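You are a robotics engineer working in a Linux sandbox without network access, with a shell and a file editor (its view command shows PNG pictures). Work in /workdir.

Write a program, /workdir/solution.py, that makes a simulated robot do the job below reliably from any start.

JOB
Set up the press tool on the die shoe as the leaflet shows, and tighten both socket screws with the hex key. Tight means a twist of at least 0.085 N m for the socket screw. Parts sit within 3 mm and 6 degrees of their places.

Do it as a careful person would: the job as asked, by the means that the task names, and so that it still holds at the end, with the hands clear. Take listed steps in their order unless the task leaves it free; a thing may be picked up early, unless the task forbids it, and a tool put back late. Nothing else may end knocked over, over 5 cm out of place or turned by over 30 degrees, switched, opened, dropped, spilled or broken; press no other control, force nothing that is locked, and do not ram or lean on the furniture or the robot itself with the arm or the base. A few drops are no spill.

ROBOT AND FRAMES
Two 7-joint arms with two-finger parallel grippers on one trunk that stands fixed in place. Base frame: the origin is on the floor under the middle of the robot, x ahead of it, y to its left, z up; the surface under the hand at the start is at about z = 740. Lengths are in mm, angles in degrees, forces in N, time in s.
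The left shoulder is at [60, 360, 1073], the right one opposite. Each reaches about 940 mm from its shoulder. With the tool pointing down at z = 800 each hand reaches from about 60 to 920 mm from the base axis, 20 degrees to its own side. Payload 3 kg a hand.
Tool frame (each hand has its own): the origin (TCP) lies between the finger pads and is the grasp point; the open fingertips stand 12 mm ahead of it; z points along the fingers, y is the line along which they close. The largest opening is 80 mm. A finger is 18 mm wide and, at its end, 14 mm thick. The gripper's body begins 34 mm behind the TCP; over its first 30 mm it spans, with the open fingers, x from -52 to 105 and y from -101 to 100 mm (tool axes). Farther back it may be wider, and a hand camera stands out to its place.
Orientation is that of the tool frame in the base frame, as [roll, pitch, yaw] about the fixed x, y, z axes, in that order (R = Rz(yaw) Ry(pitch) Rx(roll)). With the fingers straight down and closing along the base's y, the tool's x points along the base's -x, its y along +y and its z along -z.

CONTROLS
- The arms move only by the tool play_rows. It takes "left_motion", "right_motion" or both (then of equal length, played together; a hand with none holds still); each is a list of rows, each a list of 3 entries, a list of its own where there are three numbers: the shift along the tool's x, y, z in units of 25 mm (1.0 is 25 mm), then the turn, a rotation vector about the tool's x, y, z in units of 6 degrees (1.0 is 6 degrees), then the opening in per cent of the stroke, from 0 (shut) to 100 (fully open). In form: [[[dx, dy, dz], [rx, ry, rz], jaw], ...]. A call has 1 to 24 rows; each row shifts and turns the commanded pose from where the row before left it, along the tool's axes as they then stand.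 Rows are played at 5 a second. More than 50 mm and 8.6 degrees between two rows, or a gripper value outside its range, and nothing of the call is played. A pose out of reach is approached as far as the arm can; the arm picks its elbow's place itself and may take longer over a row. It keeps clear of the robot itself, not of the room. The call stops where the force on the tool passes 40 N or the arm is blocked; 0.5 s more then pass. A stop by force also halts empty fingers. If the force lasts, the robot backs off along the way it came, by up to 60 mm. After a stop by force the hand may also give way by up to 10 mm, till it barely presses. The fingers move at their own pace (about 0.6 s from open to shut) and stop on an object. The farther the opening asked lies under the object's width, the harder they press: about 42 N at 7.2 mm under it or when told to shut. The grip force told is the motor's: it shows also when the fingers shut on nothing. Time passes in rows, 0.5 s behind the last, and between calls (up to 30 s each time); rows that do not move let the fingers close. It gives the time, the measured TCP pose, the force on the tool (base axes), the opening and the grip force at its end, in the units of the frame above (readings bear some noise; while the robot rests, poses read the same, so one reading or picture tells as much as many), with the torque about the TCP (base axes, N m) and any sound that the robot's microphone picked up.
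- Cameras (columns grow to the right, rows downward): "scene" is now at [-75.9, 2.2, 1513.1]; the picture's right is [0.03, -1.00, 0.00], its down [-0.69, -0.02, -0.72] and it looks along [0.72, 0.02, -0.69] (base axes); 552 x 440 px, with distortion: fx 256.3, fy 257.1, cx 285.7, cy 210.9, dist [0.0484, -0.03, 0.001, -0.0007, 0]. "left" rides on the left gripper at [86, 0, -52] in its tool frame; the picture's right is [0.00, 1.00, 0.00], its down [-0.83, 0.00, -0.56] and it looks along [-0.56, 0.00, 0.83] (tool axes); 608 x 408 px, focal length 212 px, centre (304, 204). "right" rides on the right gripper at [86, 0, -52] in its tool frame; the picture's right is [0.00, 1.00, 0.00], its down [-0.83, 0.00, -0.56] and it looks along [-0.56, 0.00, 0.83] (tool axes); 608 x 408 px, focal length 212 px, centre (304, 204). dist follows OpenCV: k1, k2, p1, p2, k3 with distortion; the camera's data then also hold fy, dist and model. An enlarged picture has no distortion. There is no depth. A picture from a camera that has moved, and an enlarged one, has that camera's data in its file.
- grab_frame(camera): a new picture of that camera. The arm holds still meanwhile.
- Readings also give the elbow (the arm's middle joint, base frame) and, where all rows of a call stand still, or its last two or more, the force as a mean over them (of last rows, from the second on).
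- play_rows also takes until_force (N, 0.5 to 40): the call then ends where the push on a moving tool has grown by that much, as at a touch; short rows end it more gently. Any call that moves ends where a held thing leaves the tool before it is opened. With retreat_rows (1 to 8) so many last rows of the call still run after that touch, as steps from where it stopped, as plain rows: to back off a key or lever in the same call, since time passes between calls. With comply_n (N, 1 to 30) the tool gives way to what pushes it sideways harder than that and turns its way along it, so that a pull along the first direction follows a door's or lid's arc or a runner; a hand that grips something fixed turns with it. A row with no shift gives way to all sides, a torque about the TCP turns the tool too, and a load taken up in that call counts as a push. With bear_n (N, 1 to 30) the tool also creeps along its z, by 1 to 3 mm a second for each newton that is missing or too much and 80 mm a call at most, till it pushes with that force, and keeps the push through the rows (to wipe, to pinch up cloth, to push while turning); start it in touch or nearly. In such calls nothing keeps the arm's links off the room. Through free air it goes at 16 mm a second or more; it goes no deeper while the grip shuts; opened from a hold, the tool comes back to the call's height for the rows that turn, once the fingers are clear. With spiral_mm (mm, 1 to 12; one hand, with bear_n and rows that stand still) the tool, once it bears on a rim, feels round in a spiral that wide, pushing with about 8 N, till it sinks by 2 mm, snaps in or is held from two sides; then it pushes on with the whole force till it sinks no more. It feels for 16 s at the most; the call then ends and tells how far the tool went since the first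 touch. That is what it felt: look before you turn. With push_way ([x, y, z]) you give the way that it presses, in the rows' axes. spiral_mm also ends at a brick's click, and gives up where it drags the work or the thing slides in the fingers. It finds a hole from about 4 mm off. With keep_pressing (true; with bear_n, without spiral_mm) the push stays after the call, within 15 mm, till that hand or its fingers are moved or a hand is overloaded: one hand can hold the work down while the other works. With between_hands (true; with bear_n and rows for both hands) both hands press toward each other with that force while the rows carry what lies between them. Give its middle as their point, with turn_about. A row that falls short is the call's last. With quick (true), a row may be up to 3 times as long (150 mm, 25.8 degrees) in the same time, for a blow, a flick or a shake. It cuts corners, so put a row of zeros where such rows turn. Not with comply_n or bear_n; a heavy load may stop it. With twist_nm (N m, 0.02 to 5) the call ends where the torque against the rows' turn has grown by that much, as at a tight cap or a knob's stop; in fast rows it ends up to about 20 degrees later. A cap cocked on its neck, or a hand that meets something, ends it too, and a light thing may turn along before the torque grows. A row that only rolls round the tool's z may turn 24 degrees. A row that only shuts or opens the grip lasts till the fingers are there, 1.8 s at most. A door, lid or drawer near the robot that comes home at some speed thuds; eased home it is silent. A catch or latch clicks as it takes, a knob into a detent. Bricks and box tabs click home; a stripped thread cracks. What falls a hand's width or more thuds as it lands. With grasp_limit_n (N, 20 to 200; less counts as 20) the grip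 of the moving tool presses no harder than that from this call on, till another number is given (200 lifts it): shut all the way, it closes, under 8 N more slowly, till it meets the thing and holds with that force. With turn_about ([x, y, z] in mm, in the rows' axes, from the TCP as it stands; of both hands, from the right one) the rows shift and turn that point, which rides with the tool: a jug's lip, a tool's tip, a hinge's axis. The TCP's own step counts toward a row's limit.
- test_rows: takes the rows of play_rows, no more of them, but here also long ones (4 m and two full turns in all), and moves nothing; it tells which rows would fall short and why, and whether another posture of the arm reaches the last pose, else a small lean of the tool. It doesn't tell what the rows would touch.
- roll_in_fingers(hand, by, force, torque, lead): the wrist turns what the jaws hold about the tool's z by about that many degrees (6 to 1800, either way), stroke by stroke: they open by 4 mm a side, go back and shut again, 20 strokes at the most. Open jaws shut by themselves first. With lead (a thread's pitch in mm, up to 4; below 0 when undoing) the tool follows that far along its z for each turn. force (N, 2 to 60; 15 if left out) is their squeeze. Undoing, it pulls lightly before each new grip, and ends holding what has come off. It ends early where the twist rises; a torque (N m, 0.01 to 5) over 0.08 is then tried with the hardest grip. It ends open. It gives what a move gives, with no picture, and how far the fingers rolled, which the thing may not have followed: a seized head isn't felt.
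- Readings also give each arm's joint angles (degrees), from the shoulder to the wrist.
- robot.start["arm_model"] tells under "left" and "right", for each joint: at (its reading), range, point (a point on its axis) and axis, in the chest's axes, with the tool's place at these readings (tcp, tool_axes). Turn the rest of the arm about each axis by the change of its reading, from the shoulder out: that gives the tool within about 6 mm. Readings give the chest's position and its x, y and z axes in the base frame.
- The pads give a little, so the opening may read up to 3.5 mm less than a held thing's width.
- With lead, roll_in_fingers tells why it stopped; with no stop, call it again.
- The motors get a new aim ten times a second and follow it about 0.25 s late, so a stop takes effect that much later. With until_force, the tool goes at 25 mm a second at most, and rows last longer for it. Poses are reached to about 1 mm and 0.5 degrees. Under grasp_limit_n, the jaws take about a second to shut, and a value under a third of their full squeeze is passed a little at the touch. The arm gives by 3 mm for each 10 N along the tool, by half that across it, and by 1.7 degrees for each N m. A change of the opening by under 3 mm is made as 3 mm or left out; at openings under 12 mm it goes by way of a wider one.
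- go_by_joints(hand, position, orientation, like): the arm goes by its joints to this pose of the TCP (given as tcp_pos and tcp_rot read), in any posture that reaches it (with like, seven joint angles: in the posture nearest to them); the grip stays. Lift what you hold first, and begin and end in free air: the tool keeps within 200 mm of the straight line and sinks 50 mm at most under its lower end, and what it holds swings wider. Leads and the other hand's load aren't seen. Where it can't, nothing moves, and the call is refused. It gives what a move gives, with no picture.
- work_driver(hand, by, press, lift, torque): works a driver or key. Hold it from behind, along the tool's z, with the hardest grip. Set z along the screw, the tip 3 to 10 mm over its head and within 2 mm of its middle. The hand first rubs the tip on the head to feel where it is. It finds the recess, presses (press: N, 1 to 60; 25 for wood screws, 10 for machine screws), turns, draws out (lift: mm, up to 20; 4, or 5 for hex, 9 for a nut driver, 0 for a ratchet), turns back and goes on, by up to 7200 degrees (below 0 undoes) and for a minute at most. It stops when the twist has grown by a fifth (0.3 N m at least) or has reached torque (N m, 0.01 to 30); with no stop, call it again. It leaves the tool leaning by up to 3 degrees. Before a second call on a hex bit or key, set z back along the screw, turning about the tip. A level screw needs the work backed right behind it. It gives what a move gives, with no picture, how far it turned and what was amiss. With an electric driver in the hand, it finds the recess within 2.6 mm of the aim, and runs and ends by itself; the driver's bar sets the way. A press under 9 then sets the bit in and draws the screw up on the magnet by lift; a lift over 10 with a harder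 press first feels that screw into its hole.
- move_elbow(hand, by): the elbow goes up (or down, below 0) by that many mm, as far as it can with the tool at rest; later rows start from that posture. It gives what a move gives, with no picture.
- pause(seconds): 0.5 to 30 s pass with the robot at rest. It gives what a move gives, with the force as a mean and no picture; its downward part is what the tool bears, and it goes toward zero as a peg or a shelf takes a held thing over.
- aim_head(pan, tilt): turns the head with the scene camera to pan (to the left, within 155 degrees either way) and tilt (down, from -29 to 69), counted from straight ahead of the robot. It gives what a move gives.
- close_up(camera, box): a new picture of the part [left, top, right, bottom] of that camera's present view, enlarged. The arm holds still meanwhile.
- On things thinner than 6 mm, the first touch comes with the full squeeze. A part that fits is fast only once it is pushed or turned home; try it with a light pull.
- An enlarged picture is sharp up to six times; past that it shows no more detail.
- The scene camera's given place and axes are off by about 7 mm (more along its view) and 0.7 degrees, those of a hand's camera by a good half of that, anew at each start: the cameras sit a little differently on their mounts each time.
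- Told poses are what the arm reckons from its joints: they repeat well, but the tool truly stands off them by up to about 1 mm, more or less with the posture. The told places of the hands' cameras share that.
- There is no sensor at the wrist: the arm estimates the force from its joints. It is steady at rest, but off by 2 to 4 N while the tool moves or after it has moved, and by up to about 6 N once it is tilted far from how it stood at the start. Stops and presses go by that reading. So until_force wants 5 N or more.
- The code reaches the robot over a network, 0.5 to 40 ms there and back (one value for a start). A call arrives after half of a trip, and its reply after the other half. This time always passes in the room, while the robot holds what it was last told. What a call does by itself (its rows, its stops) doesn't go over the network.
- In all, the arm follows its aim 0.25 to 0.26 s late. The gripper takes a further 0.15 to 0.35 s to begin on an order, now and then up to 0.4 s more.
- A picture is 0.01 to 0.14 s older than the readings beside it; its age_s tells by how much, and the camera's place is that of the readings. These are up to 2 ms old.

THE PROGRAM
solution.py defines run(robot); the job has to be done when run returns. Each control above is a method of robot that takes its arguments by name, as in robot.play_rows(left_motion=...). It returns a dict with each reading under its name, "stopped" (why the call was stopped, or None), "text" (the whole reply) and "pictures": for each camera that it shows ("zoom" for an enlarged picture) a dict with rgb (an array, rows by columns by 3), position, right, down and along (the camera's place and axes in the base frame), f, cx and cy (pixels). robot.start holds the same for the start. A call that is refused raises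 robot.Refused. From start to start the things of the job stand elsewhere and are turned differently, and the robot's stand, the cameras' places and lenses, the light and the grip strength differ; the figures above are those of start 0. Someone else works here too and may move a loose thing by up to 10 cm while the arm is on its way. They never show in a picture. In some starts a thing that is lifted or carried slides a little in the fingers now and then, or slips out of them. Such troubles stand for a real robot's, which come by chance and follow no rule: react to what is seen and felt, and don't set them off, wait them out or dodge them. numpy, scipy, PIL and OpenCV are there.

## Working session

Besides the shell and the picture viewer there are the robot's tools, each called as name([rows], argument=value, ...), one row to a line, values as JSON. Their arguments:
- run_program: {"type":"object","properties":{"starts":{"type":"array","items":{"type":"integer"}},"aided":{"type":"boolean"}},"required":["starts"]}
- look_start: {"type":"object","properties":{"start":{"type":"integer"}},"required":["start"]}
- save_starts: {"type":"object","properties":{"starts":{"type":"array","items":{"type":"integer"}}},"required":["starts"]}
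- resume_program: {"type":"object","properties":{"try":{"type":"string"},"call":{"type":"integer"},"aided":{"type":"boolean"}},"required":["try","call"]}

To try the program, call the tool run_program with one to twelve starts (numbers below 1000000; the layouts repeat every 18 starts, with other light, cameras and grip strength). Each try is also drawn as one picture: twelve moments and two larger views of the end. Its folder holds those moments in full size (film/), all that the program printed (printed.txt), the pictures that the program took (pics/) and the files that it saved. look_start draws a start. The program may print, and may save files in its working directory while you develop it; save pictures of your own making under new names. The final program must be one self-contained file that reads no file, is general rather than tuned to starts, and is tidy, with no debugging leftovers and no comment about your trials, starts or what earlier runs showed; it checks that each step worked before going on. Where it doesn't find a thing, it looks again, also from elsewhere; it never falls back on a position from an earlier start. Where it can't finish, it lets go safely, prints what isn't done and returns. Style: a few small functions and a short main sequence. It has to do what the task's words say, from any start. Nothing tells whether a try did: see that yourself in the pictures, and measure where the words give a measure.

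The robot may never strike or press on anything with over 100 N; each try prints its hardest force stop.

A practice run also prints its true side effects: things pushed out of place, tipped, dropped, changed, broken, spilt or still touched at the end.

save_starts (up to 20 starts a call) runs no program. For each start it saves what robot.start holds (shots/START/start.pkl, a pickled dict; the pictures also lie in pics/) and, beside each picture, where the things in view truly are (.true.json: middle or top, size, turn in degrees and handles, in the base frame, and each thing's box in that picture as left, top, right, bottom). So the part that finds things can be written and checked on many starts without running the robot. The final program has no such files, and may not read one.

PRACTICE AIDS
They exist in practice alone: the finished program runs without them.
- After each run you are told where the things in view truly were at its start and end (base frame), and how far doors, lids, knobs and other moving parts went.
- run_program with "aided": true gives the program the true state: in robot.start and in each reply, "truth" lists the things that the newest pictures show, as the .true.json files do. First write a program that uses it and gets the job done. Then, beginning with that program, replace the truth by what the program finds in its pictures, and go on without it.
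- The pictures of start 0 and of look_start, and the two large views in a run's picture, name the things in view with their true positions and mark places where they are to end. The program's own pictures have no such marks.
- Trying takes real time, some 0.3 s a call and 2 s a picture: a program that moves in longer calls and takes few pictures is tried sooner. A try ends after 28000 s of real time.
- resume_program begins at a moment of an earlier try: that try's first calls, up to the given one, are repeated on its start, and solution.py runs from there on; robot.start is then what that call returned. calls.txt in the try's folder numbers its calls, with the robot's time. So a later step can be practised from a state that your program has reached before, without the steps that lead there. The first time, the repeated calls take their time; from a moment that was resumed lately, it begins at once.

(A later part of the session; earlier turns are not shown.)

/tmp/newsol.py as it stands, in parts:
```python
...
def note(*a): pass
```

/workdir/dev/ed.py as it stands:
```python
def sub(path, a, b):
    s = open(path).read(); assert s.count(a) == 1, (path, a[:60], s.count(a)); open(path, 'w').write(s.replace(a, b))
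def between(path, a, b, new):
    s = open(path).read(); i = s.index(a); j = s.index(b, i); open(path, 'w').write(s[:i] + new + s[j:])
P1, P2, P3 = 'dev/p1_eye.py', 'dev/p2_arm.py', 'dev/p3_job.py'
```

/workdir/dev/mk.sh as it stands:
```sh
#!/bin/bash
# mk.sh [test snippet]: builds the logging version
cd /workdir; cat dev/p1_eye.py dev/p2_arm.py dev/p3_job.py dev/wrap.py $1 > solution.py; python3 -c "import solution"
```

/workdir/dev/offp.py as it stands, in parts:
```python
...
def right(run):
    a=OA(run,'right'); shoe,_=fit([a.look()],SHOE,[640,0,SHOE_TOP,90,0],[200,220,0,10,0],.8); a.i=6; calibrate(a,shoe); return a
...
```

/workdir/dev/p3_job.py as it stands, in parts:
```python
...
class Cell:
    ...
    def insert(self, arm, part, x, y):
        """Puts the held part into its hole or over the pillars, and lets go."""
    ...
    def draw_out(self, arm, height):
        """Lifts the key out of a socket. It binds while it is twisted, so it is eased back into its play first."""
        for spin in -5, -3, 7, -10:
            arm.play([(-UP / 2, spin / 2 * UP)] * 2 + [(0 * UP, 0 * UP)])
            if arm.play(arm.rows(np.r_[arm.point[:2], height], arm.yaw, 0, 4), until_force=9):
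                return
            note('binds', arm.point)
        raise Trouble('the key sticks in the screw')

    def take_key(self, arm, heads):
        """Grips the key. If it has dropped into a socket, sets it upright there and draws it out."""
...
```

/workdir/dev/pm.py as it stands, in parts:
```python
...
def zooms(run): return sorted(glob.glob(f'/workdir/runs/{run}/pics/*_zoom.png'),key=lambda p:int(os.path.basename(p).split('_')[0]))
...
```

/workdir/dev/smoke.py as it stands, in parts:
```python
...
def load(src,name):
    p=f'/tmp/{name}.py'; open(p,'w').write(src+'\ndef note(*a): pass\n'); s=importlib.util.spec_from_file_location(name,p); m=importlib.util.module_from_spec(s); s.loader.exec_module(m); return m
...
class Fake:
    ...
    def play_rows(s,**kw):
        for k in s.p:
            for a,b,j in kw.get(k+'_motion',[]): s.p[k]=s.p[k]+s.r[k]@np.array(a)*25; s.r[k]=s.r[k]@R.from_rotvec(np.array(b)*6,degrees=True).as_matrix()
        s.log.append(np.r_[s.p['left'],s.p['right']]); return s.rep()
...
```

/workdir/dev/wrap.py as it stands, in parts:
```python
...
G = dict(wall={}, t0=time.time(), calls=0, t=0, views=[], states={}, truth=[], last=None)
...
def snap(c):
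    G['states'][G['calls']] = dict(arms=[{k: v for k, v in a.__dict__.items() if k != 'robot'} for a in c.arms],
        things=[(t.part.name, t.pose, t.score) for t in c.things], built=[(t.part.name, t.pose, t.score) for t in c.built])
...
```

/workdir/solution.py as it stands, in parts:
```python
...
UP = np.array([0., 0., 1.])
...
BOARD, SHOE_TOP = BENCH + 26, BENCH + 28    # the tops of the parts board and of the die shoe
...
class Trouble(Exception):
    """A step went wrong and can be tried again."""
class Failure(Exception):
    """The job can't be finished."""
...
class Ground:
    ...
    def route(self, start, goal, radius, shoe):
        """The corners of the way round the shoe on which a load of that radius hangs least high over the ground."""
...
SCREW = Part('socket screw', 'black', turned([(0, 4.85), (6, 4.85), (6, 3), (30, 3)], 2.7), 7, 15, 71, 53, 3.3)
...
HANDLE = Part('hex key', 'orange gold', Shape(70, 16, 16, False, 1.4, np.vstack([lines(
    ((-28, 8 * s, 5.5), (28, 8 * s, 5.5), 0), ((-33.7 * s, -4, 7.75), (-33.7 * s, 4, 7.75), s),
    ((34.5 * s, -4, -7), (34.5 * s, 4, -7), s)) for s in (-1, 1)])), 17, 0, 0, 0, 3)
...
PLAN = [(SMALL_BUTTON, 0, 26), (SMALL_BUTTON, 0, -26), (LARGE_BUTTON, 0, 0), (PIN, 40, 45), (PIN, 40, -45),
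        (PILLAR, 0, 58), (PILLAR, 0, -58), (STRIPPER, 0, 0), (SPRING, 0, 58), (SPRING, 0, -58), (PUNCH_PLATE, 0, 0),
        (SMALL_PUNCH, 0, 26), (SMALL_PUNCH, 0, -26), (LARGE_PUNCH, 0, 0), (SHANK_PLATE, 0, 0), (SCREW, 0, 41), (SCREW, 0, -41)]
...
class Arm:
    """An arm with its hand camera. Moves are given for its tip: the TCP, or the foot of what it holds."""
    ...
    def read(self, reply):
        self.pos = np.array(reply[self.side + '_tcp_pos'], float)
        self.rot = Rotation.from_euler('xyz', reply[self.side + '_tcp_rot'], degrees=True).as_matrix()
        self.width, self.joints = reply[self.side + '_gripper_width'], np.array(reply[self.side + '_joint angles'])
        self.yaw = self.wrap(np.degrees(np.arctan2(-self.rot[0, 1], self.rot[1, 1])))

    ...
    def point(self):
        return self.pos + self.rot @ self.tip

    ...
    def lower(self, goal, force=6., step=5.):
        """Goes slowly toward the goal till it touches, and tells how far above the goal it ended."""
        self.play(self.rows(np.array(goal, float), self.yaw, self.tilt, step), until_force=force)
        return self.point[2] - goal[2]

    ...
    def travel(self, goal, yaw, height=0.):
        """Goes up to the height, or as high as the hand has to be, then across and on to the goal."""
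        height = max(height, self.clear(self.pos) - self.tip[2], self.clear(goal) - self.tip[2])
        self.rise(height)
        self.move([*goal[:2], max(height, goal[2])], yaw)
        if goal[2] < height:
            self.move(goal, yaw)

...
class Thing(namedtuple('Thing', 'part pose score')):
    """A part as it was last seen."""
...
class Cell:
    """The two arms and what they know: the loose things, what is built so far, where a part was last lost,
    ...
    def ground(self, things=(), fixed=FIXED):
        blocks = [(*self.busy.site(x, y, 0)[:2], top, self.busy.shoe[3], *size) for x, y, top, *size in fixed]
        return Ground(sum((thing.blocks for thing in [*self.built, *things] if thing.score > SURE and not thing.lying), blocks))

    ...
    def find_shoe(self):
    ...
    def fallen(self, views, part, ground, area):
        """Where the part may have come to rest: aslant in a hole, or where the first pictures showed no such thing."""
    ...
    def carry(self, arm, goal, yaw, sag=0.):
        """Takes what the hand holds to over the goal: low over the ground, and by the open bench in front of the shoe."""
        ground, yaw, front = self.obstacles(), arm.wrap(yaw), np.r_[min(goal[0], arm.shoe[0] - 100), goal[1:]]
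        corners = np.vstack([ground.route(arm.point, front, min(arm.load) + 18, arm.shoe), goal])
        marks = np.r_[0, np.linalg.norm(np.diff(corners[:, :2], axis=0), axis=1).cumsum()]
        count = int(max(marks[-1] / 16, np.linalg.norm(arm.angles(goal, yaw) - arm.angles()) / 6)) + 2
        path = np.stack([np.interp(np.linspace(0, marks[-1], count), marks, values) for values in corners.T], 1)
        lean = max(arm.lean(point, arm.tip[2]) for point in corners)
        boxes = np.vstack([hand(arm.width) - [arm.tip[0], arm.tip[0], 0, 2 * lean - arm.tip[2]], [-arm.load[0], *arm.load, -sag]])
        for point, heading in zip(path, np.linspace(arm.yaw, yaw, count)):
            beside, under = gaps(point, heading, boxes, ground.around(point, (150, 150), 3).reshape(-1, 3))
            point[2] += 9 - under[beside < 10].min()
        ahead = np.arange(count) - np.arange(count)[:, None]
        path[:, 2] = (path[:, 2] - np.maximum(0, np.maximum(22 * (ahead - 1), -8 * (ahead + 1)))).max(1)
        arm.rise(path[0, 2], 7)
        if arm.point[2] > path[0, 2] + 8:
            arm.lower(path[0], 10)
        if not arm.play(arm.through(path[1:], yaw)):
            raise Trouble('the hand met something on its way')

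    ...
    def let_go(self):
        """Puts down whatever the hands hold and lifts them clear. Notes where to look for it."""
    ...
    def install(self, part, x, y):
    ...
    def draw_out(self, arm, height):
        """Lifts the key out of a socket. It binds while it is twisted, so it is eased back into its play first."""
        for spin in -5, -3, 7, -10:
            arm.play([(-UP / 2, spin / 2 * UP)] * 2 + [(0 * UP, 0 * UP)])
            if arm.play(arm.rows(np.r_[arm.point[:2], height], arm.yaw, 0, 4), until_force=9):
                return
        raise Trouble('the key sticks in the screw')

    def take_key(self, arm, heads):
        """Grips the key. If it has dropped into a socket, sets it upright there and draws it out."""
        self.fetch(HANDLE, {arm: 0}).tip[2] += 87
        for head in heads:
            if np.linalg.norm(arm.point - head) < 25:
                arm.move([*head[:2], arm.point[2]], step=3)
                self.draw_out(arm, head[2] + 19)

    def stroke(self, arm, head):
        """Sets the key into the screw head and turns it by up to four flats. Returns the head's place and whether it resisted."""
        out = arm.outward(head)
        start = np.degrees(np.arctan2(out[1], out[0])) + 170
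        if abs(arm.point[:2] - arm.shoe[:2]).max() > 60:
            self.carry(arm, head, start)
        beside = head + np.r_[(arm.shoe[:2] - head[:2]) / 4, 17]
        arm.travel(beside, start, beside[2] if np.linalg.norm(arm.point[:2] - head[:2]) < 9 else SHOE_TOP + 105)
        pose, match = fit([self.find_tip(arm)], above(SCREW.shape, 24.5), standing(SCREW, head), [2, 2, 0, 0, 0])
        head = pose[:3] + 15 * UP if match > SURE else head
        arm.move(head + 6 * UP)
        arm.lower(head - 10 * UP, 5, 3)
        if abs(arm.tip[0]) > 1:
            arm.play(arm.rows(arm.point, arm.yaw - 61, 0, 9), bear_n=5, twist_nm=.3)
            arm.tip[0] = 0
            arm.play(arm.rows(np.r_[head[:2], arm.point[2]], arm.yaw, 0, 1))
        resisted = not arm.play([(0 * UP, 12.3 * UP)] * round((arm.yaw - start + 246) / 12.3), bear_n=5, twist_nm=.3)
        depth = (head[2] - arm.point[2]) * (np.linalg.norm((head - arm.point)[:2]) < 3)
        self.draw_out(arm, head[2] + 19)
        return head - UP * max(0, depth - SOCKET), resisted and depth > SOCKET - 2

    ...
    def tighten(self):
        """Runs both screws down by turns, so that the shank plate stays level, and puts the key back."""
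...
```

```bash
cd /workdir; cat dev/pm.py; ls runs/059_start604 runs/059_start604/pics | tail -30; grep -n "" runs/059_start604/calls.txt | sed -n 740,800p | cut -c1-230
```

```text
# pm.py out cols w run:idx ... (idx = position in the sorted zoom list, negative from the end)
import sys,glob,cv2,numpy as np,os
def zooms(run): return sorted(glob.glob(f'/workdir/runs/{run}/pics/*_zoom.png'),key=lambda p:int(os.path.basename(p).split('_')[0]))
if __name__=='__main__':
    out,cols,w=sys.argv[1],int(sys.argv[2]),int(sys.argv[3]); ims=[]
    for a in sys.argv[4:]:
        run,i=a.split(':'); p=zooms(run)[int(i)]; im=cv2.rotate(cv2.imread(p),cv2.ROTATE_180); s=min(w/im.shape[1],w*1.2/im.shape[0]); im=cv2.resize(im,None,fx=s,fy=s,interpolation=cv2.INTER_AREA)
        cv2.putText(im,run[9:]+' '+os.path.basename(p)[:-9],(2,14),0,.5,(0,255,255),1); ims.append(im)
    h=max(i.shape[0] for i in ims); M=np.zeros((h*-(-len(ims)//cols),w*cols,3),np.uint8)
    for k,im in enumerate(ims): M[k//cols*h:k//cols*h+im.shape[0],k%cols*w:k%cols*w+im.shape[1]]=im
    cv2.imwrite(out,M)
910_zoom.json
910_zoom.png
912_zoom.json
912_zoom.png
914_zoom.json
914_zoom.png
917_zoom.json
917_zoom.png
919_zoom.json
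919_zoom.png
921_zoom.json
921_zoom.png
923_zoom.json
923_zoom.png
926_zoom.json
926_zoom.png
928_zoom.json
928_zoom.png
930_zoom.json
930_zoom.png
932_zoom.json
932_zoom.png
936_zoom.json
936_zoom.png
938_zoom.json
938_zoom.png
940_zoom.json
940_zoom.png
942_zoom.json
942_zoom.png
740:740 1316.5 s play_rows
741:741 1318.2 s play_rows
742:742 1323.1 s play_rows
743:743 1324.3 s play_rows
744:744 1326.2 s play_rows
745:745 1331.5 s play_rows
746:746 1335.1 s play_rows
747:747 1335.1 s close_up
748:748 1336.2 s play_rows
749:749 1337.8 s play_rows
750:750 1340.9 s play_rows
751:751 1342.0 s play_rows
752:752 1343.8 s play_rows
753:753 1344.7 s play_rows
754:754 1349.1 s play_rows
755:755 1350.0 s play_rows
756:756 1350.0 s close_up
757:757 1351.1 s play_rows
758:758 1352.8 s play_rows
759:759 1354.1 s play_rows
760:760 1355.2 s play_rows
761:761 1356.9 s play_rows
762:762 1357.9 s play_rows
763:763 1359.2 s play_rows
764:764 1360.1 s play_rows
765:765 1360.2 s close_up
766:766 1361.2 s play_rows
767:767 1362.7 s play_rows
768:768 1364.6 s play_rows
769:769 1365.7 s play_rows
770:770 1367.4 s play_rows
771:771 1368.4 s play_rows
772:772 1371.1 s play_rows
773:773 1372.0 s play_rows
774:774 1372.1 s close_up
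775:775 1373.1 s play_rows
776:776 1374.8 s play_rows
777:777 1376.2 s play_rows
778:778 1377.3 s play_rows
779:779 1379.1 s play_rows
780:780 1381.2 s play_rows
781:781 1382.3 s play_rows
782:782 1383.2 s play_rows
783:783 1388.6 s play_rows
784:784 1391.8 s play_rows
785:785 1391.9 s close_up
786:786 1395.4 s play_rows
787:787 1395.4 s close_up
788:788 1399.0 s play_rows
789:789 1399.0 s close_up
790:790 1402.6 s play_rows
791:791 1402.6 s close_up
792:792 1414.5 s play_rows
793:793 1418.8 s play_rows
794:794 1418.9 s close_up
795:795 1422.4 s play_rows
796:796 1422.4 s close_up
797:797 1426.0 s play_rows
798:798 1426.0 s close_up
799:799 1429.6 s play_rows
800:800 1429.6 s close_up
```

```bash
cd /workdir && python3 - <<'EOF'
import sys; sys.path.insert(0,'dev')
from pm import zooms
z=zooms('059_start604'); print(len(z),[p.split('/')[-1][:3] for p in z[-48:]])
EOF
python3 dev/pm.py /tmp/m.png 3 500 059_start604:-42 059_start604:-41 059_start604:-40 059_start604:-39 059_start604:-38 059_start604:-37; python3 dev/pm.py /tmp/m2.png 4 400 $(for s in 600 601 602 603 605 606 607 608 609 610 611; do echo 059_start$s:-1; done)
```

```text
202 ['787', '796', '804', '813', '822', '831', '843', '845', '847', '849', '852', '854', '856', '858', '861', '863', '865', '867', '870', '873', '876', '878', '880', '882', '887', '889', '891', '893', '897', '899', '901', '904', '908', '910', '912', '914', '917', '919', '921', '923', '926', '928', '930', '932', '936', '938', '940', '942']
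```

View /tmp/m.png

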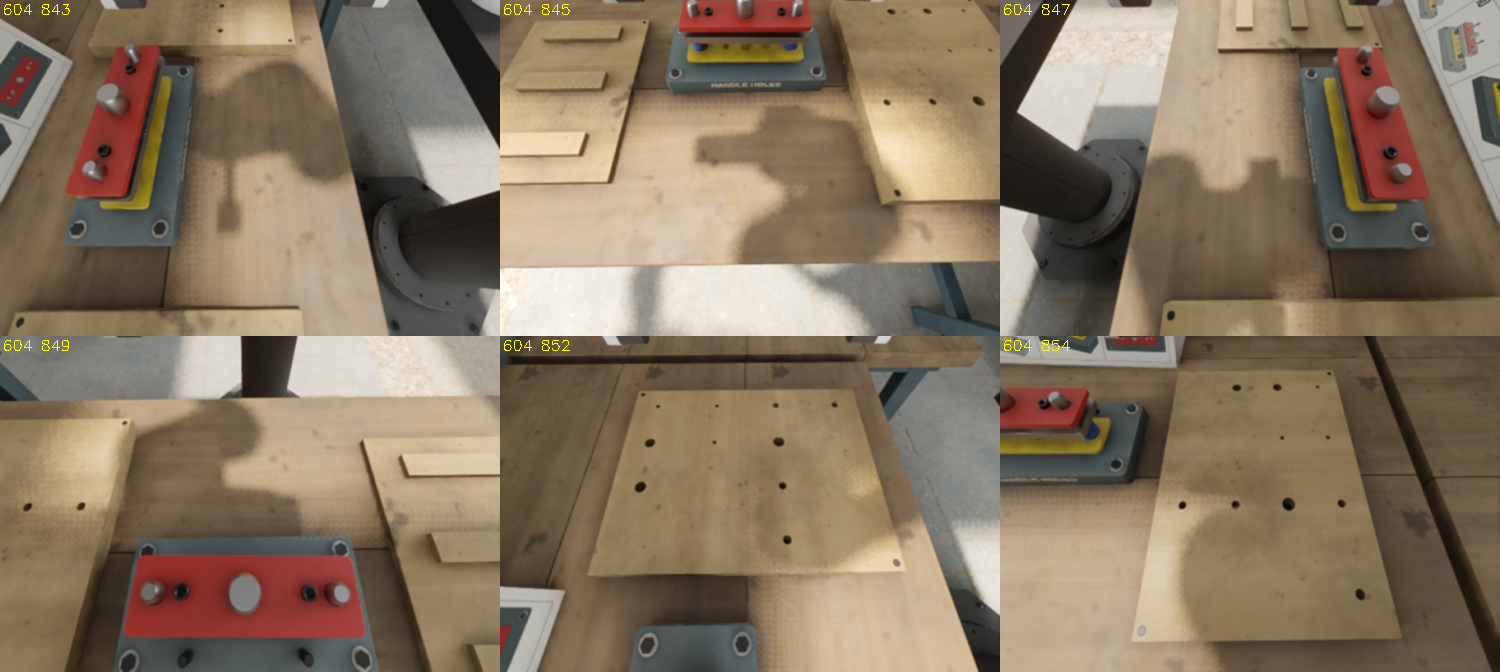

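View /tmp/m2.png

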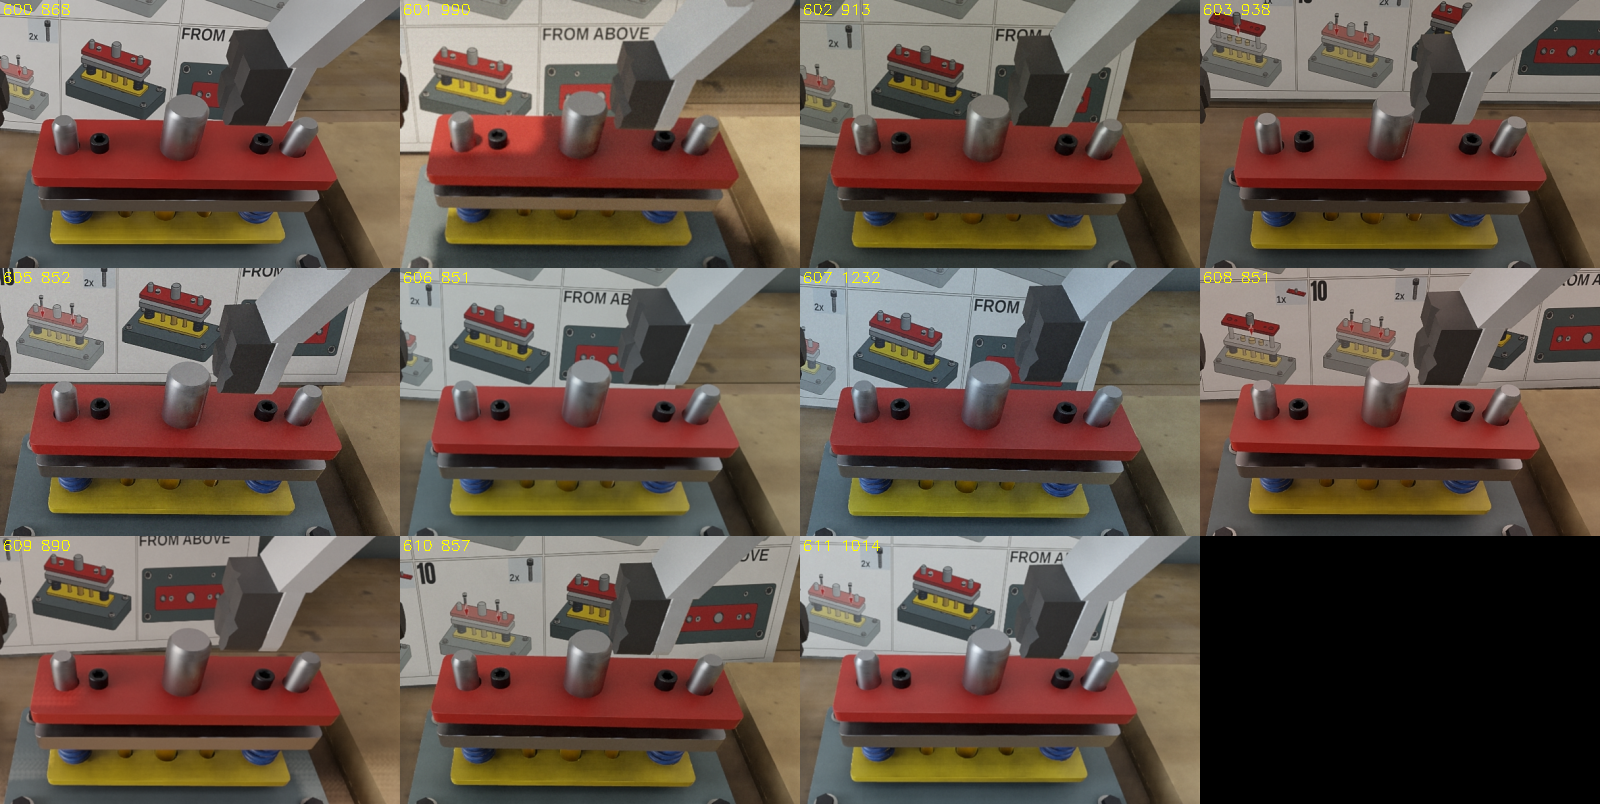

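```bash
cd /workdir && python3 - <<'EOF'
import json,numpy as np
for i in (822,831,843,845,847,849):
    d=json.load(open(f'runs/059_start604/pics/{i}_zoom.json')); print(i,{k:v for k,v in d.items() if k in('position','along')} or list(d))
EOF
grep -h -A2 -E "inspect.*hex key" runs/053_start20[235]/log.txt | cut -c1-200 | head; awk '/^==.*\(\)/{p=1} p && /carry|cal /' runs/053_start202/log.txt runs/053_start205/log.txt | cut -c1-330| head -4; grep -h " cal right" runs/053_start202/log.txt; for f in runs/057_*/log.txt; do echo $f $(grep -h " cal right" $f | awk '{print $(NF-4),$(NF-3),$(NF-2)}'); awk '/^== drop/{p=1} p && /DROP|^OK|FAILED/{print} p && /DROP/{t=1} t && /TRUTH/{print; t=0}' $f | cut -c1-150; done
```

```text
822 {'position': [719.6, -89.9, 1007.7], 'along': [-0.5446, -0.1247, -0.8294]}
831 {'position': [720.0, -20.6, 1009.4], 'along': [-0.5319, -0.1813, -0.8272]}
843 {'position': [524.1, 32.8, 1042.2], 'along': [0.0035, -0.5616, -0.8273]}
845 {'position': [412.0, -77.8, 1042.1], 'along': [0.5603, 0.0002, -0.8283]}
847 {'position': [523.7, -189.0, 1042.8], 'along': [0.0037, 0.5612, -0.8277]}
849 {'position': [634.2, -78.7, 1041.9], 'along': [-0.5642, -0.0005, -0.8256]}
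   679 inspect [ 667.01 -413.04  838.83    0.36    1.3 ] [('hex key', [667.5, -412.4, 838.1, 179.9, -2.3], 0.57)]
   679 grasps [25, 24, 24]
   679 grasp right [ 667.53 -412.4   841.14] 359.9077248589776 30
--
   592 inspect [ 816.48 -312.38  840.02  180.1    -0.88] [('hex key', [816.6, -312.2, 839.7, 359.8, 0.5], 0.67)]
   592 grasps [25, 24, 24]
   592 grasp right [ 816.63 -312.18  842.75] 359.800677083184 30
   682 carry [[667.0, -413.0], [596.0, -320.0], [514.0, -237.0], [488.0, -120.0], [588.0, -120.0]] [9, 9, 9, 9, 9, 9, 9, 9, 9, 9, 9, 9, 9, 9, 9, 9, 9, 9, 9, 35, 35, 35, 35, 27, 20, 42, 64, 86, 108, 125, 97, 97, 26, 15]
   925 carry [[589.0, -39.0], [473.0, -77.0], [458.0, -227.0], [488.0, -413.0], [667.0, -413.0]] [23, 34, 105, 105, 133, 125, 117, 109, 101, 93, 85, 77, 69, 61, 53, 45, 37, 35, 9, 9, 9, 9, 9, 9, 9, 9, 9, 9, 9, 9, 9, 9, 9, 9, 9, 9, 9, 9, 9, 9, 9, 9]
   17 cal left [ -2.29   3.94  -0.59   0.11  -0.58  -0.11 738.38  20.61 768.    89.71] 0.07413229271448832
   31 cal right [ -4.13  -1.29   9.52  -0.62  -0.15   0.15 738.02  20.96 768.    89.76] 0.05234827747645859
   29 cal right [ -3.36  -1.13   1.7    0.09  -0.26  -0.19 588.07 -79.87 768.    90.1 ] 0.12404764636705334
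runs/057_start500/log.txt 20.97 768. 90.4
   715 DROP [598.77 -70.84 774.81]
   726 TRUTH set()
OK 0 767
   778 DROP [ 662.33 -185.67  774.7 ]
   789 TRUTH set()
FAILED 1068 HARNESS cap
runs/057_start501/log.txt 638.2 -79.83 768.
   637 DROP [ 709.37 -139.28  849.07]
   648 TRUTH set()
FAILED 746 the hex key is not in sight
runs/057_start502/log.txt 688.51 20.29 768.
runs/057_start503/log.txt 737.78 71.53 768.
   779 DROP [712.1   29.54 803.89]
   790 TRUTH set()
OK 0 830
   841 DROP [649.76 -29.15 775.61]
   852 TRUTH set()
OK 1 892
   903 DROP [ 809.15 -205.7   775.76]
   913 TRUTH set()
OK 2 938
   948 DROP [812.78 -66.27 774.74]
   959 TRUTH set()
FAILED 1144 the hex key is not in sight
runs/057_start504/log.txt 688.32 69.73 768.
   683 DROP [607.65 -70.02 775.89]
   694 TRUTH set()
OK 0 734
   746 DROP [801.56 -38.95 776.13]
   758 TRUTH set()
FAILED 1035 HARNESS cap
runs/057_start505/log.txt 687.18 20.69 768.
   836 DROP [705.67 -18.83 827.16]
   847 TRUTH set()
FAILED 933 the hex key is not in sight
runs/057_start506/log.txt 20.88 768. 90.
   758 DROP [765.37 -22.45 824.45]
   769 TRUTH set()
FAILED 1049 HARNESS cap
runs/057_start507/log.txt 737.95 -29.73 768.
   685 DROP [ 696.82 -213.7   775.6 ]
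   696 TRUTH set()
FAILED 795 the hex key is not in sight
runs/057_start508/log.txt -79.71 768. 89.8
   694 DROP [ 774.27 -219.76  864.51]
   707 TRUTH set()
FAILED 805 the hex key is not in sight
runs/057_start509/log.txt 688.21 -29.85 768.
   691 DROP [ 597.55 -107.09  765.85]
   703 TRUTH set()
FAILED 982 HARNESS cap
runs/057_start510/log.txt 738.11 20.25 768.
   1202 DROP [650.3  -83.82 773.97]
   1213 TRUTH set()
OK 0 1264
   1275 DROP [ 655.11 -106.06  774.42]
   1286 TRUTH set()
OK 1 1361
   1372 DROP [ 819.44 -311.63  819.1 ]
   1382 TRUTH set()
OK 2 1411
   1422 DROP [ 664.68 -128.08  775.75]
   1433 TRUTH set()
OK 3 1473
runs/057_start511/log.txt 737.12 19.87 768.
   605 DROP [ 662.96 -137.    774.67]
   616 TRUTH set()
OK 0 842
   852 DROP [ 773.27 -257.49  775.17]
   862 TRUTH set()
OK 1 927
   938 DROP [ 692.57 -167.13  774.14]
   949 TRUTH set()
OK 2 993
   1005 DROP [ 701.35 -176.35  775.41]
   1016 TRUTH set()
OK 3 1083
```

```bash
cd /workdir && python3 - <<'EOF'
L=[l.split() for l in open('runs/059_start607/calls.txt')]
t=[float(l[1]) for l in L]; out=''; k=0
for i,l in enumerate(L):
    if l[3]=='close_up':
        if i>860: print(k,l[0],out)
        out=''; k+=1
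    else: out+=' %.1f'%(t[i]-t[i-1])
print(k)
EOF
ls runs/059_start607/film
```

```text
185 864  1.1 1.9 5.0 1.2 1.9 0.9 5.4 3.5 1.0
186 874  1.1 1.8 2.5 0.8 3.6 1.1 1.8 5.3 3.4
187 884  1.1 1.8 3.6 0.9 3.8 1.1 1.8 5.3 3.3
188 894  1.1 1.9 2.5 1.0 4.3 1.2 1.9 5.4 3.5
189 905  1.1 1.7 2.6 0.9 1.5 1.1 1.8 0.9 3.5 1.0
190 914  1.1 1.7 2.8 1.1 1.8 0.9 3.8 0.9
191 933  1.0 1.7 2.2 1.2 1.1 1.3 1.2 1.1 1.2 1.2 1.2 1.1 1.4 0.9 1.0 1.1 2.3 1.0
192 942  1.1 0.9 1.2 6.9 1.1 1.4 5.3 3.6
193 950  1.1 1.1 4.6 1.1 1.4 5.3 3.5
194 958  1.0 1.2 4.6 1.1 1.3 5.4 3.5
195 966  1.0 1.2 4.6 1.2 1.3 5.4 3.5
196 974  1.1 1.2 4.6 1.1 1.3 5.4 3.6
197 982  1.0 1.2 4.6 1.1 1.6 5.3 3.5
198 990  1.2 1.2 4.5 1.2 1.3 5.3 3.6
199 998  1.1 1.0 4.6 1.1 1.4 5.3 3.6
200 1006  1.1 1.2 4.9 1.2 1.3 5.3 3.6
201 1014  1.1 1.2 4.6 1.1 1.4 5.3 3.6
202 1022  1.1 1.2 5.2 1.1 1.3 5.4 3.5
203 1030  1.0 1.4 4.5 1.1 1.4 5.3 3.6
204 1038  1.1 1.2 4.5 1.2 1.3 5.4 3.5
205 1046  1.1 1.3 4.7 1.2 1.3 5.3 3.6
206 1054  1.3 1.3 4.9 1.1 1.4 5.3 3.6
207 1064  1.1 0.9 1.0 1.1 5.7 1.2 1.1 5.4 3.5
208 1075  1.1 0.9 1.2 2.6 1.1 3.5 1.2 1.5 5.4 3.5
209 1084  1.1 1.0 1.2 4.6 1.1 1.5 5.4 3.5
210 1093  1.0 0.9 1.0 1.1 1.7 1.1 1.4 2.5
211 1102  1.0 1.0 0.9 1.1 0.8 1.2 0.9 1.0
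212 1119  1.1 1.6 2.5 1.4 0.9 1.1 1.3 1.1 1.3 1.1 1.3 1.3 1.5 1.0 2.1 1.0
213 1130  1.1 1.5 2.3 1.0 0.8 1.2 1.8 1.0 2.3 0.9
214 1138  1.0 1.6 4.6 1.1 1.7 5.4 3.5
215 1147  1.0 1.7 1.7 1.1 1.3 1.1 1.6 2.3
216 1157  1.1 1.7 1.6 1.2 1.7 1.2 5.4 3.8 0.9
217 1166  1.6 1.2 1.3 1.4 1.1 1.3 2.8 0.9
218 1168  1.3
219
00_0s.png
01_48s.png
02_101s.png
03_207s.png
04_336s.png
05_522s.png
06_719s.png
07_990s.png
08_1237s.png
09_1527s.png
10_1783s.png
11_2170s.png
```

```bash
cd /workdir && python3 dev/pm.py /tmp/m.png 6 270 $(for i in 189 190 191 192 193 200 206 207 208 209 210 211 212 213 214 215; do echo 059_start607:$i; done)
```

```text
(no output)
```

View /tmp/m.png

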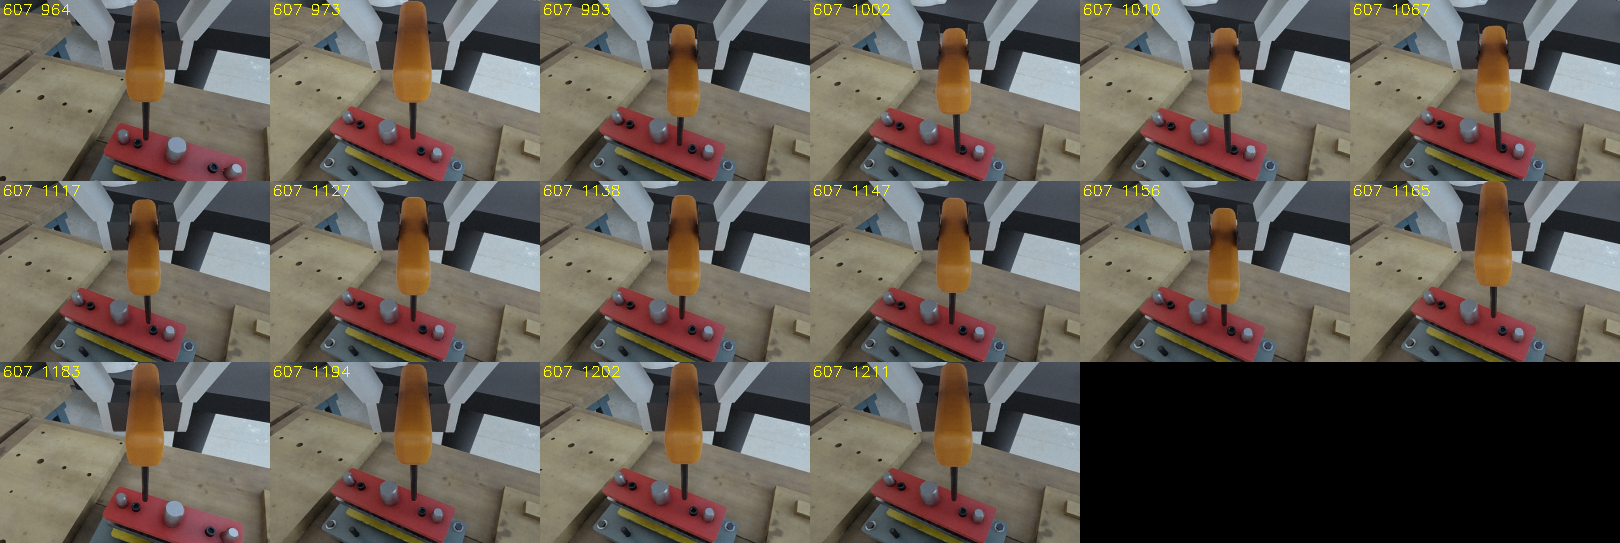

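```bash
cd /workdir && for f in runs/0{39,48,53}_*/log.txt; do echo $f; grep -E " stroke .*True| binds " $f | cut -c1-90 | sed 's/  */ /g' | tr '\n' ';'; echo; done; grep -h " tip " runs/0{48,53}_*/log.txt | awk '{print $NF}' | sort | awk '{a[NR]=$1} END{print a[1],a[int(NR*.02)],a[int(NR*.1)],a[int(NR/2)],NR}'; cat dev/offp.py
```

```text
runs/039_start2/log.txt
 1020 stroke 72.9: 73.0>72.9 [-1.13 -1.17] True 78 -0.01 16.0; 1029 stroke 72.5: 72.9>72.8 [-0.05 -0.03] True 15 0.13 16.0; 1038 stroke 72.9: 75.2>73.6 [0.05 0.01] True 26 0.05 16.0; 1047 stroke 72.5: 75.7>73.3 [0.16 0.28] True 28 0.03 16.0;
runs/039_start7/log.txt
 809 stroke 67.9: 70.4>67.3 [-0.02 0.98] True 175 0.19 16.0; 821 stroke 68.3: 68.1>68.0 [ 0.26 -0.93] True 138 -0.02 16.0; 832 stroke 67.3: 70.8>69.0 [ 2.71 -0.11] True 62 0.2 16.0; 843 stroke 68.0: 70.4>68.3 [2.65 0.55] True 46 0.24 16.0;
runs/048_start107/log.txt

runs/048_start108/log.txt
 1403 stroke 74.3>74.1 [-0.16 -0.35] True 63 0.26 16.0; 1420 stroke 73.5>73.8 [-1.76 -0.41] True 220 0.19 16.0; 1438 stroke 73.5>73.1 [-0.33 -0.75] True 37 0.01 16.0; 1447 stroke 73.5>72.8 [-0.46 -0.32] True 49 0.06 16.0; 1456 stroke 73.1>72.8 [-0.13 -0.6 ] True 39 0.14 16.0;
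runs/048_start110/log.txt

runs/048_start111/log.txt
 854 stroke 73.2>72.5 [-0.5 0.39] True 84 -0.05 15.8; 875 stroke 72.3>72.7 [-0.88 0.62] True 51 0.03 15.8; 886 stroke 72.5>76.0 [-0.55 0.63] True 92 -0.04 15.8; 895 stroke 72.5>72.9 [ 0.01 -1.02] True 43 -0.08 15.8; 906 stroke 72.3>69.8 [0.56 0.86] True 73 -0.01 15.8; 915 stroke 72.5>71.5 [-0.8 -0.4] True 49 0.34 16.2;
runs/053_start202/log.txt
 863 stroke 73.8>73.8 [-0.39 -0.37] True 180 -0.05 16.0; 905 stroke 72.9>73.9 [ 0.04 -0.23] True 33 -0.18 16.0; 914 stroke 73.8>72.3 [-0.83 -1.47] True 68 0.12 16.0; 923 stroke 72.9>72.3 [-0.31 -0.18] True 45 -0.05 16.0;
runs/053_start203/log.txt

runs/053_start205/log.txt
 801 stroke 70.7>70.6 [0.49 0.94] True 236 0.06 16.0; 813 stroke 69.7>68.1 [-0.69 -0.3 ] True 125 0.05 16.0; 824 stroke 70.6>70.7 [ 0.39 -0.52] True 63 0.0 16.0; 843 stroke 68.1>70.7 [2.39 0.97] True 14 0.08 16.0; 852 stroke 68.1>67.8 [1.92 0.17] True 32 -0.04 16.0; 861 stroke 67.8>67.5 [2.06 0.16] True 49 -0.03 16.0;
runs/053_start207/log.txt
 708 stroke 72.4>72.1 [-0.04 -0.92] True 175 -0.22 15.9; 728 stroke 72.4>72.3 [-0.15 -0.37] True 72 -0.16 15.9; 737 stroke 72.1>72.1 [-0.49 -0.3 ] True 60 -0.15 15.9; 746 stroke 72.3>72.0 [-0.18 -0. ] True 22 -0.15 15.9;
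0.45 0.53 0.60 0.64 125
import sys,json,os,cv2,numpy as np; sys.path.insert(0,'/workdir/dev'); sys.path.insert(0,'/workdir/dev/bak/c12')
from pm import zooms
import solution as S
from solution import *
np.set_printoptions(precision=1,suppress=True)
LENS=np.array([[0., 1., 0.], [-.8266, 0., -.5628], [-.5628, 0., .8266]]).T
class OA(Arm):
    def __init__(s,run,side):
        s.Z=zooms(run); s.i=0; s.side=side; s.sign=1 if side=='left' else -1; s.mount,s.twist=np.array([86.4,0,-52]),np.eye(3); s.tip=np.zeros(3)
    def move(s,*a,**k): pass
    def look(s,*a):
        p=s.Z[s.i]; s.i+=1; j=json.load(open(p[:-3]+'json')); ax=np.stack([j['right'],j['down'],j['along']],1)
        s.rot=ax@LENS.T; s.pos=np.array(j['position'])-s.rot@[86.4,0,-52]; s.n=os.path.basename(p)[:-9]
        return View(cv2.imread(p)[:,:,::-1].copy(),s.pos+s.rot@s.mount,ax@s.twist,j['f'],[j['cx'],j['cy']])
def right(run):
    a=OA(run,'right'); shoe,_=fit([a.look()],SHOE,[640,0,SHOE_TOP,90,0],[200,220,0,10,0],.8); a.i=6; calibrate(a,shoe); return a
if __name__=='__main__':
    a=right(sys.argv[1]); print(a.mount,a.shoe); a.i=int(sys.argv[2]); a.tip=np.array([0,0,95.])
    while a.i<int(sys.argv[3]):
        v=a.look(); p,m=fit(a.in_hand(v),KEY_TIP,np.r_[down()@a.tip,0,90],[14,2,5,0,0]); p2,m2=fit(a.in_hand(v),KEY_TIP,np.r_[0,0,-95,0,90],[25,3,12,0,0])
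        if m>.5: a.tip=down()@p[:3]*[0,1,1]
        H=[fit([v],above(SCREW.shape,24.5),np.r_[a.site(0,y,65),0,90],[.5,.5,6,0,0]) for y in (41,-41)]
        print(a.n,'tcp z %.1f'%(a.pos[2]-768),'tip',down()@p[:3],'%.2f'%m,'free',down()@p2[:3],'%.2f'%m2,'tip world',a.pos+a.rot@down()@p2[:3]-a.site(0,0,0))
```

```bash
cd /workdir && sed -i 's#bak/c12#bak/c14#; s#\[25,3,12,0,0\]#[25,2,20,0,0]#' dev/offp.py && python3 dev/offp.py 059_start607 170 217
```

```text
[ 87.2  -0.6 -45.7] [687.7  20.4 768.   89.6]
778 tcp z 196.7 tip [ 1.  -0.3 95.9] 0.69 free [ 1.  -0.3 95.9] 0.69 tip world [  0.9 -30.3 100.8]
788 tcp z 195.6 tip [ 1.8 -0.3 94. ] 0.66 free [ 0.7 -0.4 95.8] 0.69 tip world [  1.3 -30.3  99.8]
797 tcp z 195.1 tip [ 0.5 -0.2 95.8] 0.71 free [ 0.5 -0.2 95.8] 0.71 tip world [ -0.2 -29.5  99.3]
805 tcp z 194.6 tip [ 0.5 -0.3 95.8] 0.70 free [ 0.5 -0.3 95.8] 0.70 tip world [  0.6 -30.2  98.8]
815 tcp z 196.1 tip [ 0.4 -0.3 95.8] 0.63 free [ 0.4 -0.3 95.8] 0.63 tip world [  0.9  31.1 100.3]
823 tcp z 194.8 tip [ 0.4 -0.3 95.8] 0.66 free [ 0.5 -0.3 95.7] 0.65 tip world [-0.1 30.3 99. ]
834 tcp z 193.1 tip [ 1.  -0.7 95.5] 0.67 free [ 1.  -0.7 95.5] 0.67 tip world [ 1.8 32.2 97.5]
844 tcp z 194.0 tip [ 0.6 -0.3 95.5] 0.66 free [ 0.6 -0.3 95.5] 0.66 tip world [ 1.8 31.7 98.5]
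852 tcp z 193.0 tip [ 2.3 -0.3 93.4] 0.65 free [ 2.4 -0.3 93.3] 0.65 tip world [ 1.9 31.5 99.7]
863 tcp z 191.8 tip [ 1.2 -0.4 95.3] 0.70 free [ 2.2 -0.4 93.6] 0.68 tip world [ 2.7 32.5 98.2]
875 tcp z 193.1 tip [ 1.8 -0.5 94. ] 0.65 free [ 1.1 -0.5 95.2] 0.66 tip world [  0.8 -29.3  97.9]
885 tcp z 192.5 tip [ 1.1 -0.7 94.8] 0.69 free [ 1.5 -0.6 94.1] 0.68 tip world [  2.5 -29.9  98.4]
895 tcp z 190.8 tip [ 1.4 -0.2 93.5] 0.67 free [ 0.9 -0.2 94.3] 0.67 tip world [  1.1 -29.2  96.5]
904 tcp z 190.9 tip [ 1.  -0.2 94.1] 0.64 free [ 0.5 -0.3 94.9] 0.66 tip world [  1.2 -28.5  96. ]
912 tcp z 190.2 tip [ 1.7 -0.2 93.4] 0.63 free [ 1.1 -0.1 94.3] 0.64 tip world [  0.4 -30.5  95.9]
922 tcp z 191.1 tip [ 1.1 -0.3 94.6] 0.63 free [ 1.6 -0.3 93.7] 0.63 tip world [ 2.1 32.9 97.4]
932 tcp z 191.0 tip [ 1.8 -0.4 93.1] 0.65 free [ 0.8 -0.5 94.7] 0.67 tip world [ 2.1 32.4 96.3]
943 tcp z 189.4 tip [ 1.7 -0.5 93.8] 0.63 free [ 1.7 -0.5 93.8] 0.63 tip world [ 2.5 32.6 95.6]
953 tcp z 188.4 tip [ 1.6 -0.3 93.8] 0.67 free [ 1.7 -0.4 93.6] 0.67 tip world [ 2.6 32.1 94.7]
964 tcp z 186.6 tip [ 0.9  0.1 94.3] 0.68 free [ 0.9  0.1 94.3] 0.68 tip world [  1.  -29.4  92.3]
973 tcp z 189.2 tip [ 2.2  0.2 93.2] 0.66 free [ 2.2  0.1 93.2] 0.66 tip world [ 1.7 32.8 96. ]
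993 tcp z 188.5 tip [-11.3  -2.8  96.1] 0.32 free [ -1.6  -1.4 108.4] 0.35 tip world [-1.6 32.7 80.1]
1002 tcp z 189.5 tip [-10.1   3.6  91.6] 0.37 free [-20.1  -1.7  80.4] 0.30 tip world [-19.   25.9 109.1]
1010 tcp z 188.9 tip [-9.8  3.5 91.3] 0.38 free [ 13.5  -1.6 103.9] 0.32 tip world [11.5 38.8 85. ]
1018 tcp z 188.6 tip [11.2  2.4 98.5] 0.24 free [ 10.7  -3.4 105. ] 0.50 tip world [ 9.6 39.3 83.6]
1026 tcp z 188.3 tip [-8.8  3.6 90.8] 0.36 free [ 10.8  -3.2 105. ] 0.45 tip world [ 7.8 38.4 83.2]
1035 tcp z 188.3 tip [14.8  1.5 97.8] 0.18 free [ 10.1  -1.7 105.2] 0.35 tip world [ 8.  37.5 83.1]
1043 tcp z 188.0 tip [-9.5  3.6 89.6] 0.34 free [ 10.9  -3.3 104.7] 0.52 tip world [ 9.  39.  83.3]
1051 tcp z 188.7 tip [11.9  2.4 98.7] 0.21 free [ 10.7  -3.3 104.8] 0.53 tip world [ 9.  39.2 83.9]
1059 tcp z 188.7 tip [13.5 -2.9 98.8] 0.47 free [ 10.3  -1.6 104.9] 0.38 tip world [10.  37.3 83.8]
1067 tcp z 188.2 tip [-14.3   2.3  96.3] 0.38 free [-16.2   2.3  99. ] 0.38 tip world [-13.1  23.6  89.2]
1076 tcp z 188.6 tip [-13.7   2.6  96.2] 0.35 free [-25.4   2.6 112.9] 0.37 tip world [-21.7  18.7  75.7]
1084 tcp z 187.6 tip [-9.6  3.1 88.9] 0.35 free [-13.1   1.9 114.1] 0.33 tip world [-10.4  25.1  73.5]
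1092 tcp z 188.2 tip [-14.1   2.8  97.6] 0.36 free [-14.4   2.8  98. ] 0.36 tip world [-12.5  24.3  90.1]
1100 tcp z 189.0 tip [-14.4   3.1  97.9] 0.32 free [-23.3   2.7 111.4] 0.33 tip world [-20.5  19.1  77.4]
1108 tcp z 187.8 tip [-13.3   2.3  94.9] 0.35 free [-25.9   2.3 112.8] 0.35 tip world [-22.4  19.7  74.9]
1117 tcp z 187.9 tip [-14.    2.3  97.5] 0.40 free [-25.8   2.2 114.4] 0.45 tip world [-22.8  19.1  73.4]
1127 tcp z 187.8 tip [ 4.1  0.6 93. ] 0.52 free [ -2.6   0.7 104.2] 0.62 tip world [-1.5 30.8 83.6]
1138 tcp z 188.0 tip [ 0.7  1.9 94. ] 0.57 free [ -5.8   2.1 104.4] 0.60 tip world [-3.9 28.7 83.6]
1147 tcp z 187.7 tip [ 6.   2.6 94.9] 0.54 free [ 8.8  2.4 90. ] 0.51 tip world [ 9.4 34.  97.7]
1156 tcp z 188.7 tip [ 5.9 -0.3 98.7] 0.46 free [ -0.1  -0.2 109.4] 0.68 tip world [ 0.  33.5 79.3]
1165 tcp z 188.3 tip [-2.5  0.5 94.6] 0.64 free [-2.5  0.5 94.7] 0.64 tip world [-0.5 30.7 93.7]
1183 tcp z 189.2 tip [ 1.1  0.5 94.2] 0.68 free [ 1.1  0.5 94.2] 0.68 tip world [ -0.2 -29.1  95. ]
1194 tcp z 189.5 tip [ 0.2  0.1 93.8] 0.60 free [-0.7  0.1 95.3] 0.63 tip world [ 1.1 31.9 94.3]
1202 tcp z 189.5 tip [ 0.3 -0.3 94.2] 0.69 free [ 0.5 -0.3 93.9] 0.69 tip world [ 2.4 32.  95.7]
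1211 tcp z 188.8 tip [ 0.2 -0.2 94.9] 0.66 free [ 0.9 -0.2 93.8] 0.63 tip world [ 2.  31.1 95. ]
1221 tcp z 109.3 tip [ 0.7 -0.3 94.5] 0.63 free [ 1.5 -0.3 93.2] 0.64 tip world [  76.1 -323.8   16.1]
```

```bash
cd /workdir && cat > /tmp/e.py <<'EOF'
import sys; sys.path.insert(0,'dev')
from ed import *
sub(P3, '''        """Takes what the hand holds to over the goal: low over the ground, and by the open bench in front of the shoe."""
''', '''        """Takes what the hand holds to over the goal, low over the ground: to the shoe from its front, straight away from it."""
''')
sub(P3, '''        corners = np.vstack([ground.route(arm.point, front, min(arm.load) + 18, arm.shoe), goal])
''', '''        leaving = (abs(arm.point[:2] - arm.shoe[:2]) < (25, 75)).all()
        corners = np.vstack([arm.point if leaving else ground.route(arm.point, front, min(arm.load) + 18, arm.shoe), goal])
''')
sub(P3, '''        """Lifts the key out of a socket. It binds while it is twisted, so it is eased back into its play first."""
        for spin in -5, -3, 7, -10:
''', '''        """Lifts the key out of a socket. It binds while it is twisted, so it is eased back into its play first.
        If it still sticks, it is left standing there, to be taken anew."""
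        seat = arm.point
        for spin in -5, -5, -6, 15, -7:
''')
sub(P3, '''            note('binds', arm.point)
''', '''            note('binds', arm.point)
            arm.lower(seat, 15, 3)
        arm.held = 0.
''')
sub(P3, '''        if abs(arm.tip[0]) > 1:
            arm.play(arm.rows(arm.point, arm.yaw - 61, 0, 9), bear_n=5, twist_nm=.3)
            arm.tip[0] = 0
            arm.play(arm.rows(np.r_[head[:2], arm.point[2]], arm.yaw, 0, 1))
''', '''        if abs(arm.tip[0]) > 1:    # it hangs askew: turn it about its tip till it drops in, then ease off and set it upright
            arm.play(arm.rows(arm.point, arm.yaw - 68, 0, 9), bear_n=5, twist_nm=.3)
            arm.tip[0] = 0
            arm.play(arm.rows(np.r_[head[:2], arm.point[2]], arm.yaw + 7, 0, 1))
''')
EOF
python3 /tmp/e.py && cat > dev/t26.py <<'EOF'
# harness: one forced 'stick', askew branch on resisted strokes, drops on the way back
import zlib
D = dict(n=None, cap=10**9, stick=False, strokes=0, resisted=False)
_play, _survey, _stroke, _tip, _back = Arm.play, Cell.survey, Cell.stroke, Cell.find_tip, Cell.put_back
def play(s, rows, **o):
    if G['calls'] > D['cap']: D['cap'] = 10**9; raise Failure('HARNESS cap')
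    if D['stick'] and o.get('until_force') == 9: _play(s, [(-UP, 0 * UP)]); return False
    if s.held and D['n'] is not None and not o and len(rows) > 15:
        k, D['n'] = D['n'], None
        rows = [[list(np.divide(a, 25)), list(np.divide(b, 6)), 0 if i < k else 38] for i, (a, b) in enumerate(rows[:k + 3])]
        s.read(s.robot.play_rows(**{s.side + '_motion': rows})); print('DROP', (s.point - s.shoe[:3]).round())
        s.held, s.tip = 0., np.zeros(3); raise Trouble('HARNESS drop')
    return _play(s, rows, **o)
def survey(c, centre, fallen=None):
    n = len(G['views']); r = _survey(c, centre, fallen)
    if fallen: note('TRUTH', {(*t['centre'], t['yaw'], t['tilt']) for v in G['views'][n:] for t in v['truth'] if 'key' in t['name'] or t['name'] == fallen.name})
    return r
def stroke(c, arm, head):
    D['strokes'] += 1; D['stick'] = D['strokes'] == D['at']
    try: r = _stroke(c, arm, head)
    finally: D['stick'] = False
    D['resisted'] |= bool(r[1]); return r
def tip(c, arm):
    v = _tip(c, arm)
    if D['resisted'] and not c.tight and abs(arm.tip[0]) <= 1: arm.tip[0] = 1.1 * np.sign(arm.tip[0] + .001)
    return v
def back(c, arm, home, yaw):
    heads = [t.top for t in c.built if t.part is SCREW]; print('TIGHT', D['strokes'])
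    for k in range(3):
        snap(c); print('== drop', k, G['calls'], flush=True); D['cap'] = G['calls'] + 110
        try:
            if k:
                c.take_key(arm, heads); c.carry(arm, heads[1], 140); arm.travel(heads[k % 2] + 13 * UP, 140, SHOE_TOP + 105)
            D['n'] = int(D['rng'].integers(1, 16))
            c.carry(arm, home, yaw)
        except Trouble as t: c.let_go()
        D['n'] = None
        for _ in range(6):
            try:
                if not arm.held: c.take_key(arm, heads)
                _back(c, arm, home, yaw); break
            except Trouble as t:
                print(' T', t)
                if not arm.held: c.let_go()
        else: raise Failure('no key')
        print('OK', k, flush=True)
        c.things, c.lost, c.mirages = [Thing(HANDLE, np.r_[home[:2], 839, yaw, 0], 1.)], None, []
Arm.play, Cell.survey, Cell.stroke, Cell.find_tip, Cell.put_back = play, survey, stroke, tip, back
def job(robot):
    c = Cell(robot); c.find_shoe(); D['rng'] = np.random.default_rng(zlib.crc32(c.right.shoe.tobytes())); D['at'] = int(D['rng'].integers(3, 18))
    try:
        for step in PLAN: c.install(*step)
        c.tighten()
    except (Failure, Trouble) as e: print('FAILED', G['calls'], e); D['cap'] = 10**9; snap(c); c.let_go()
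EOF
dev/mk.sh dev/t26.py
```

```text
(no output)
```

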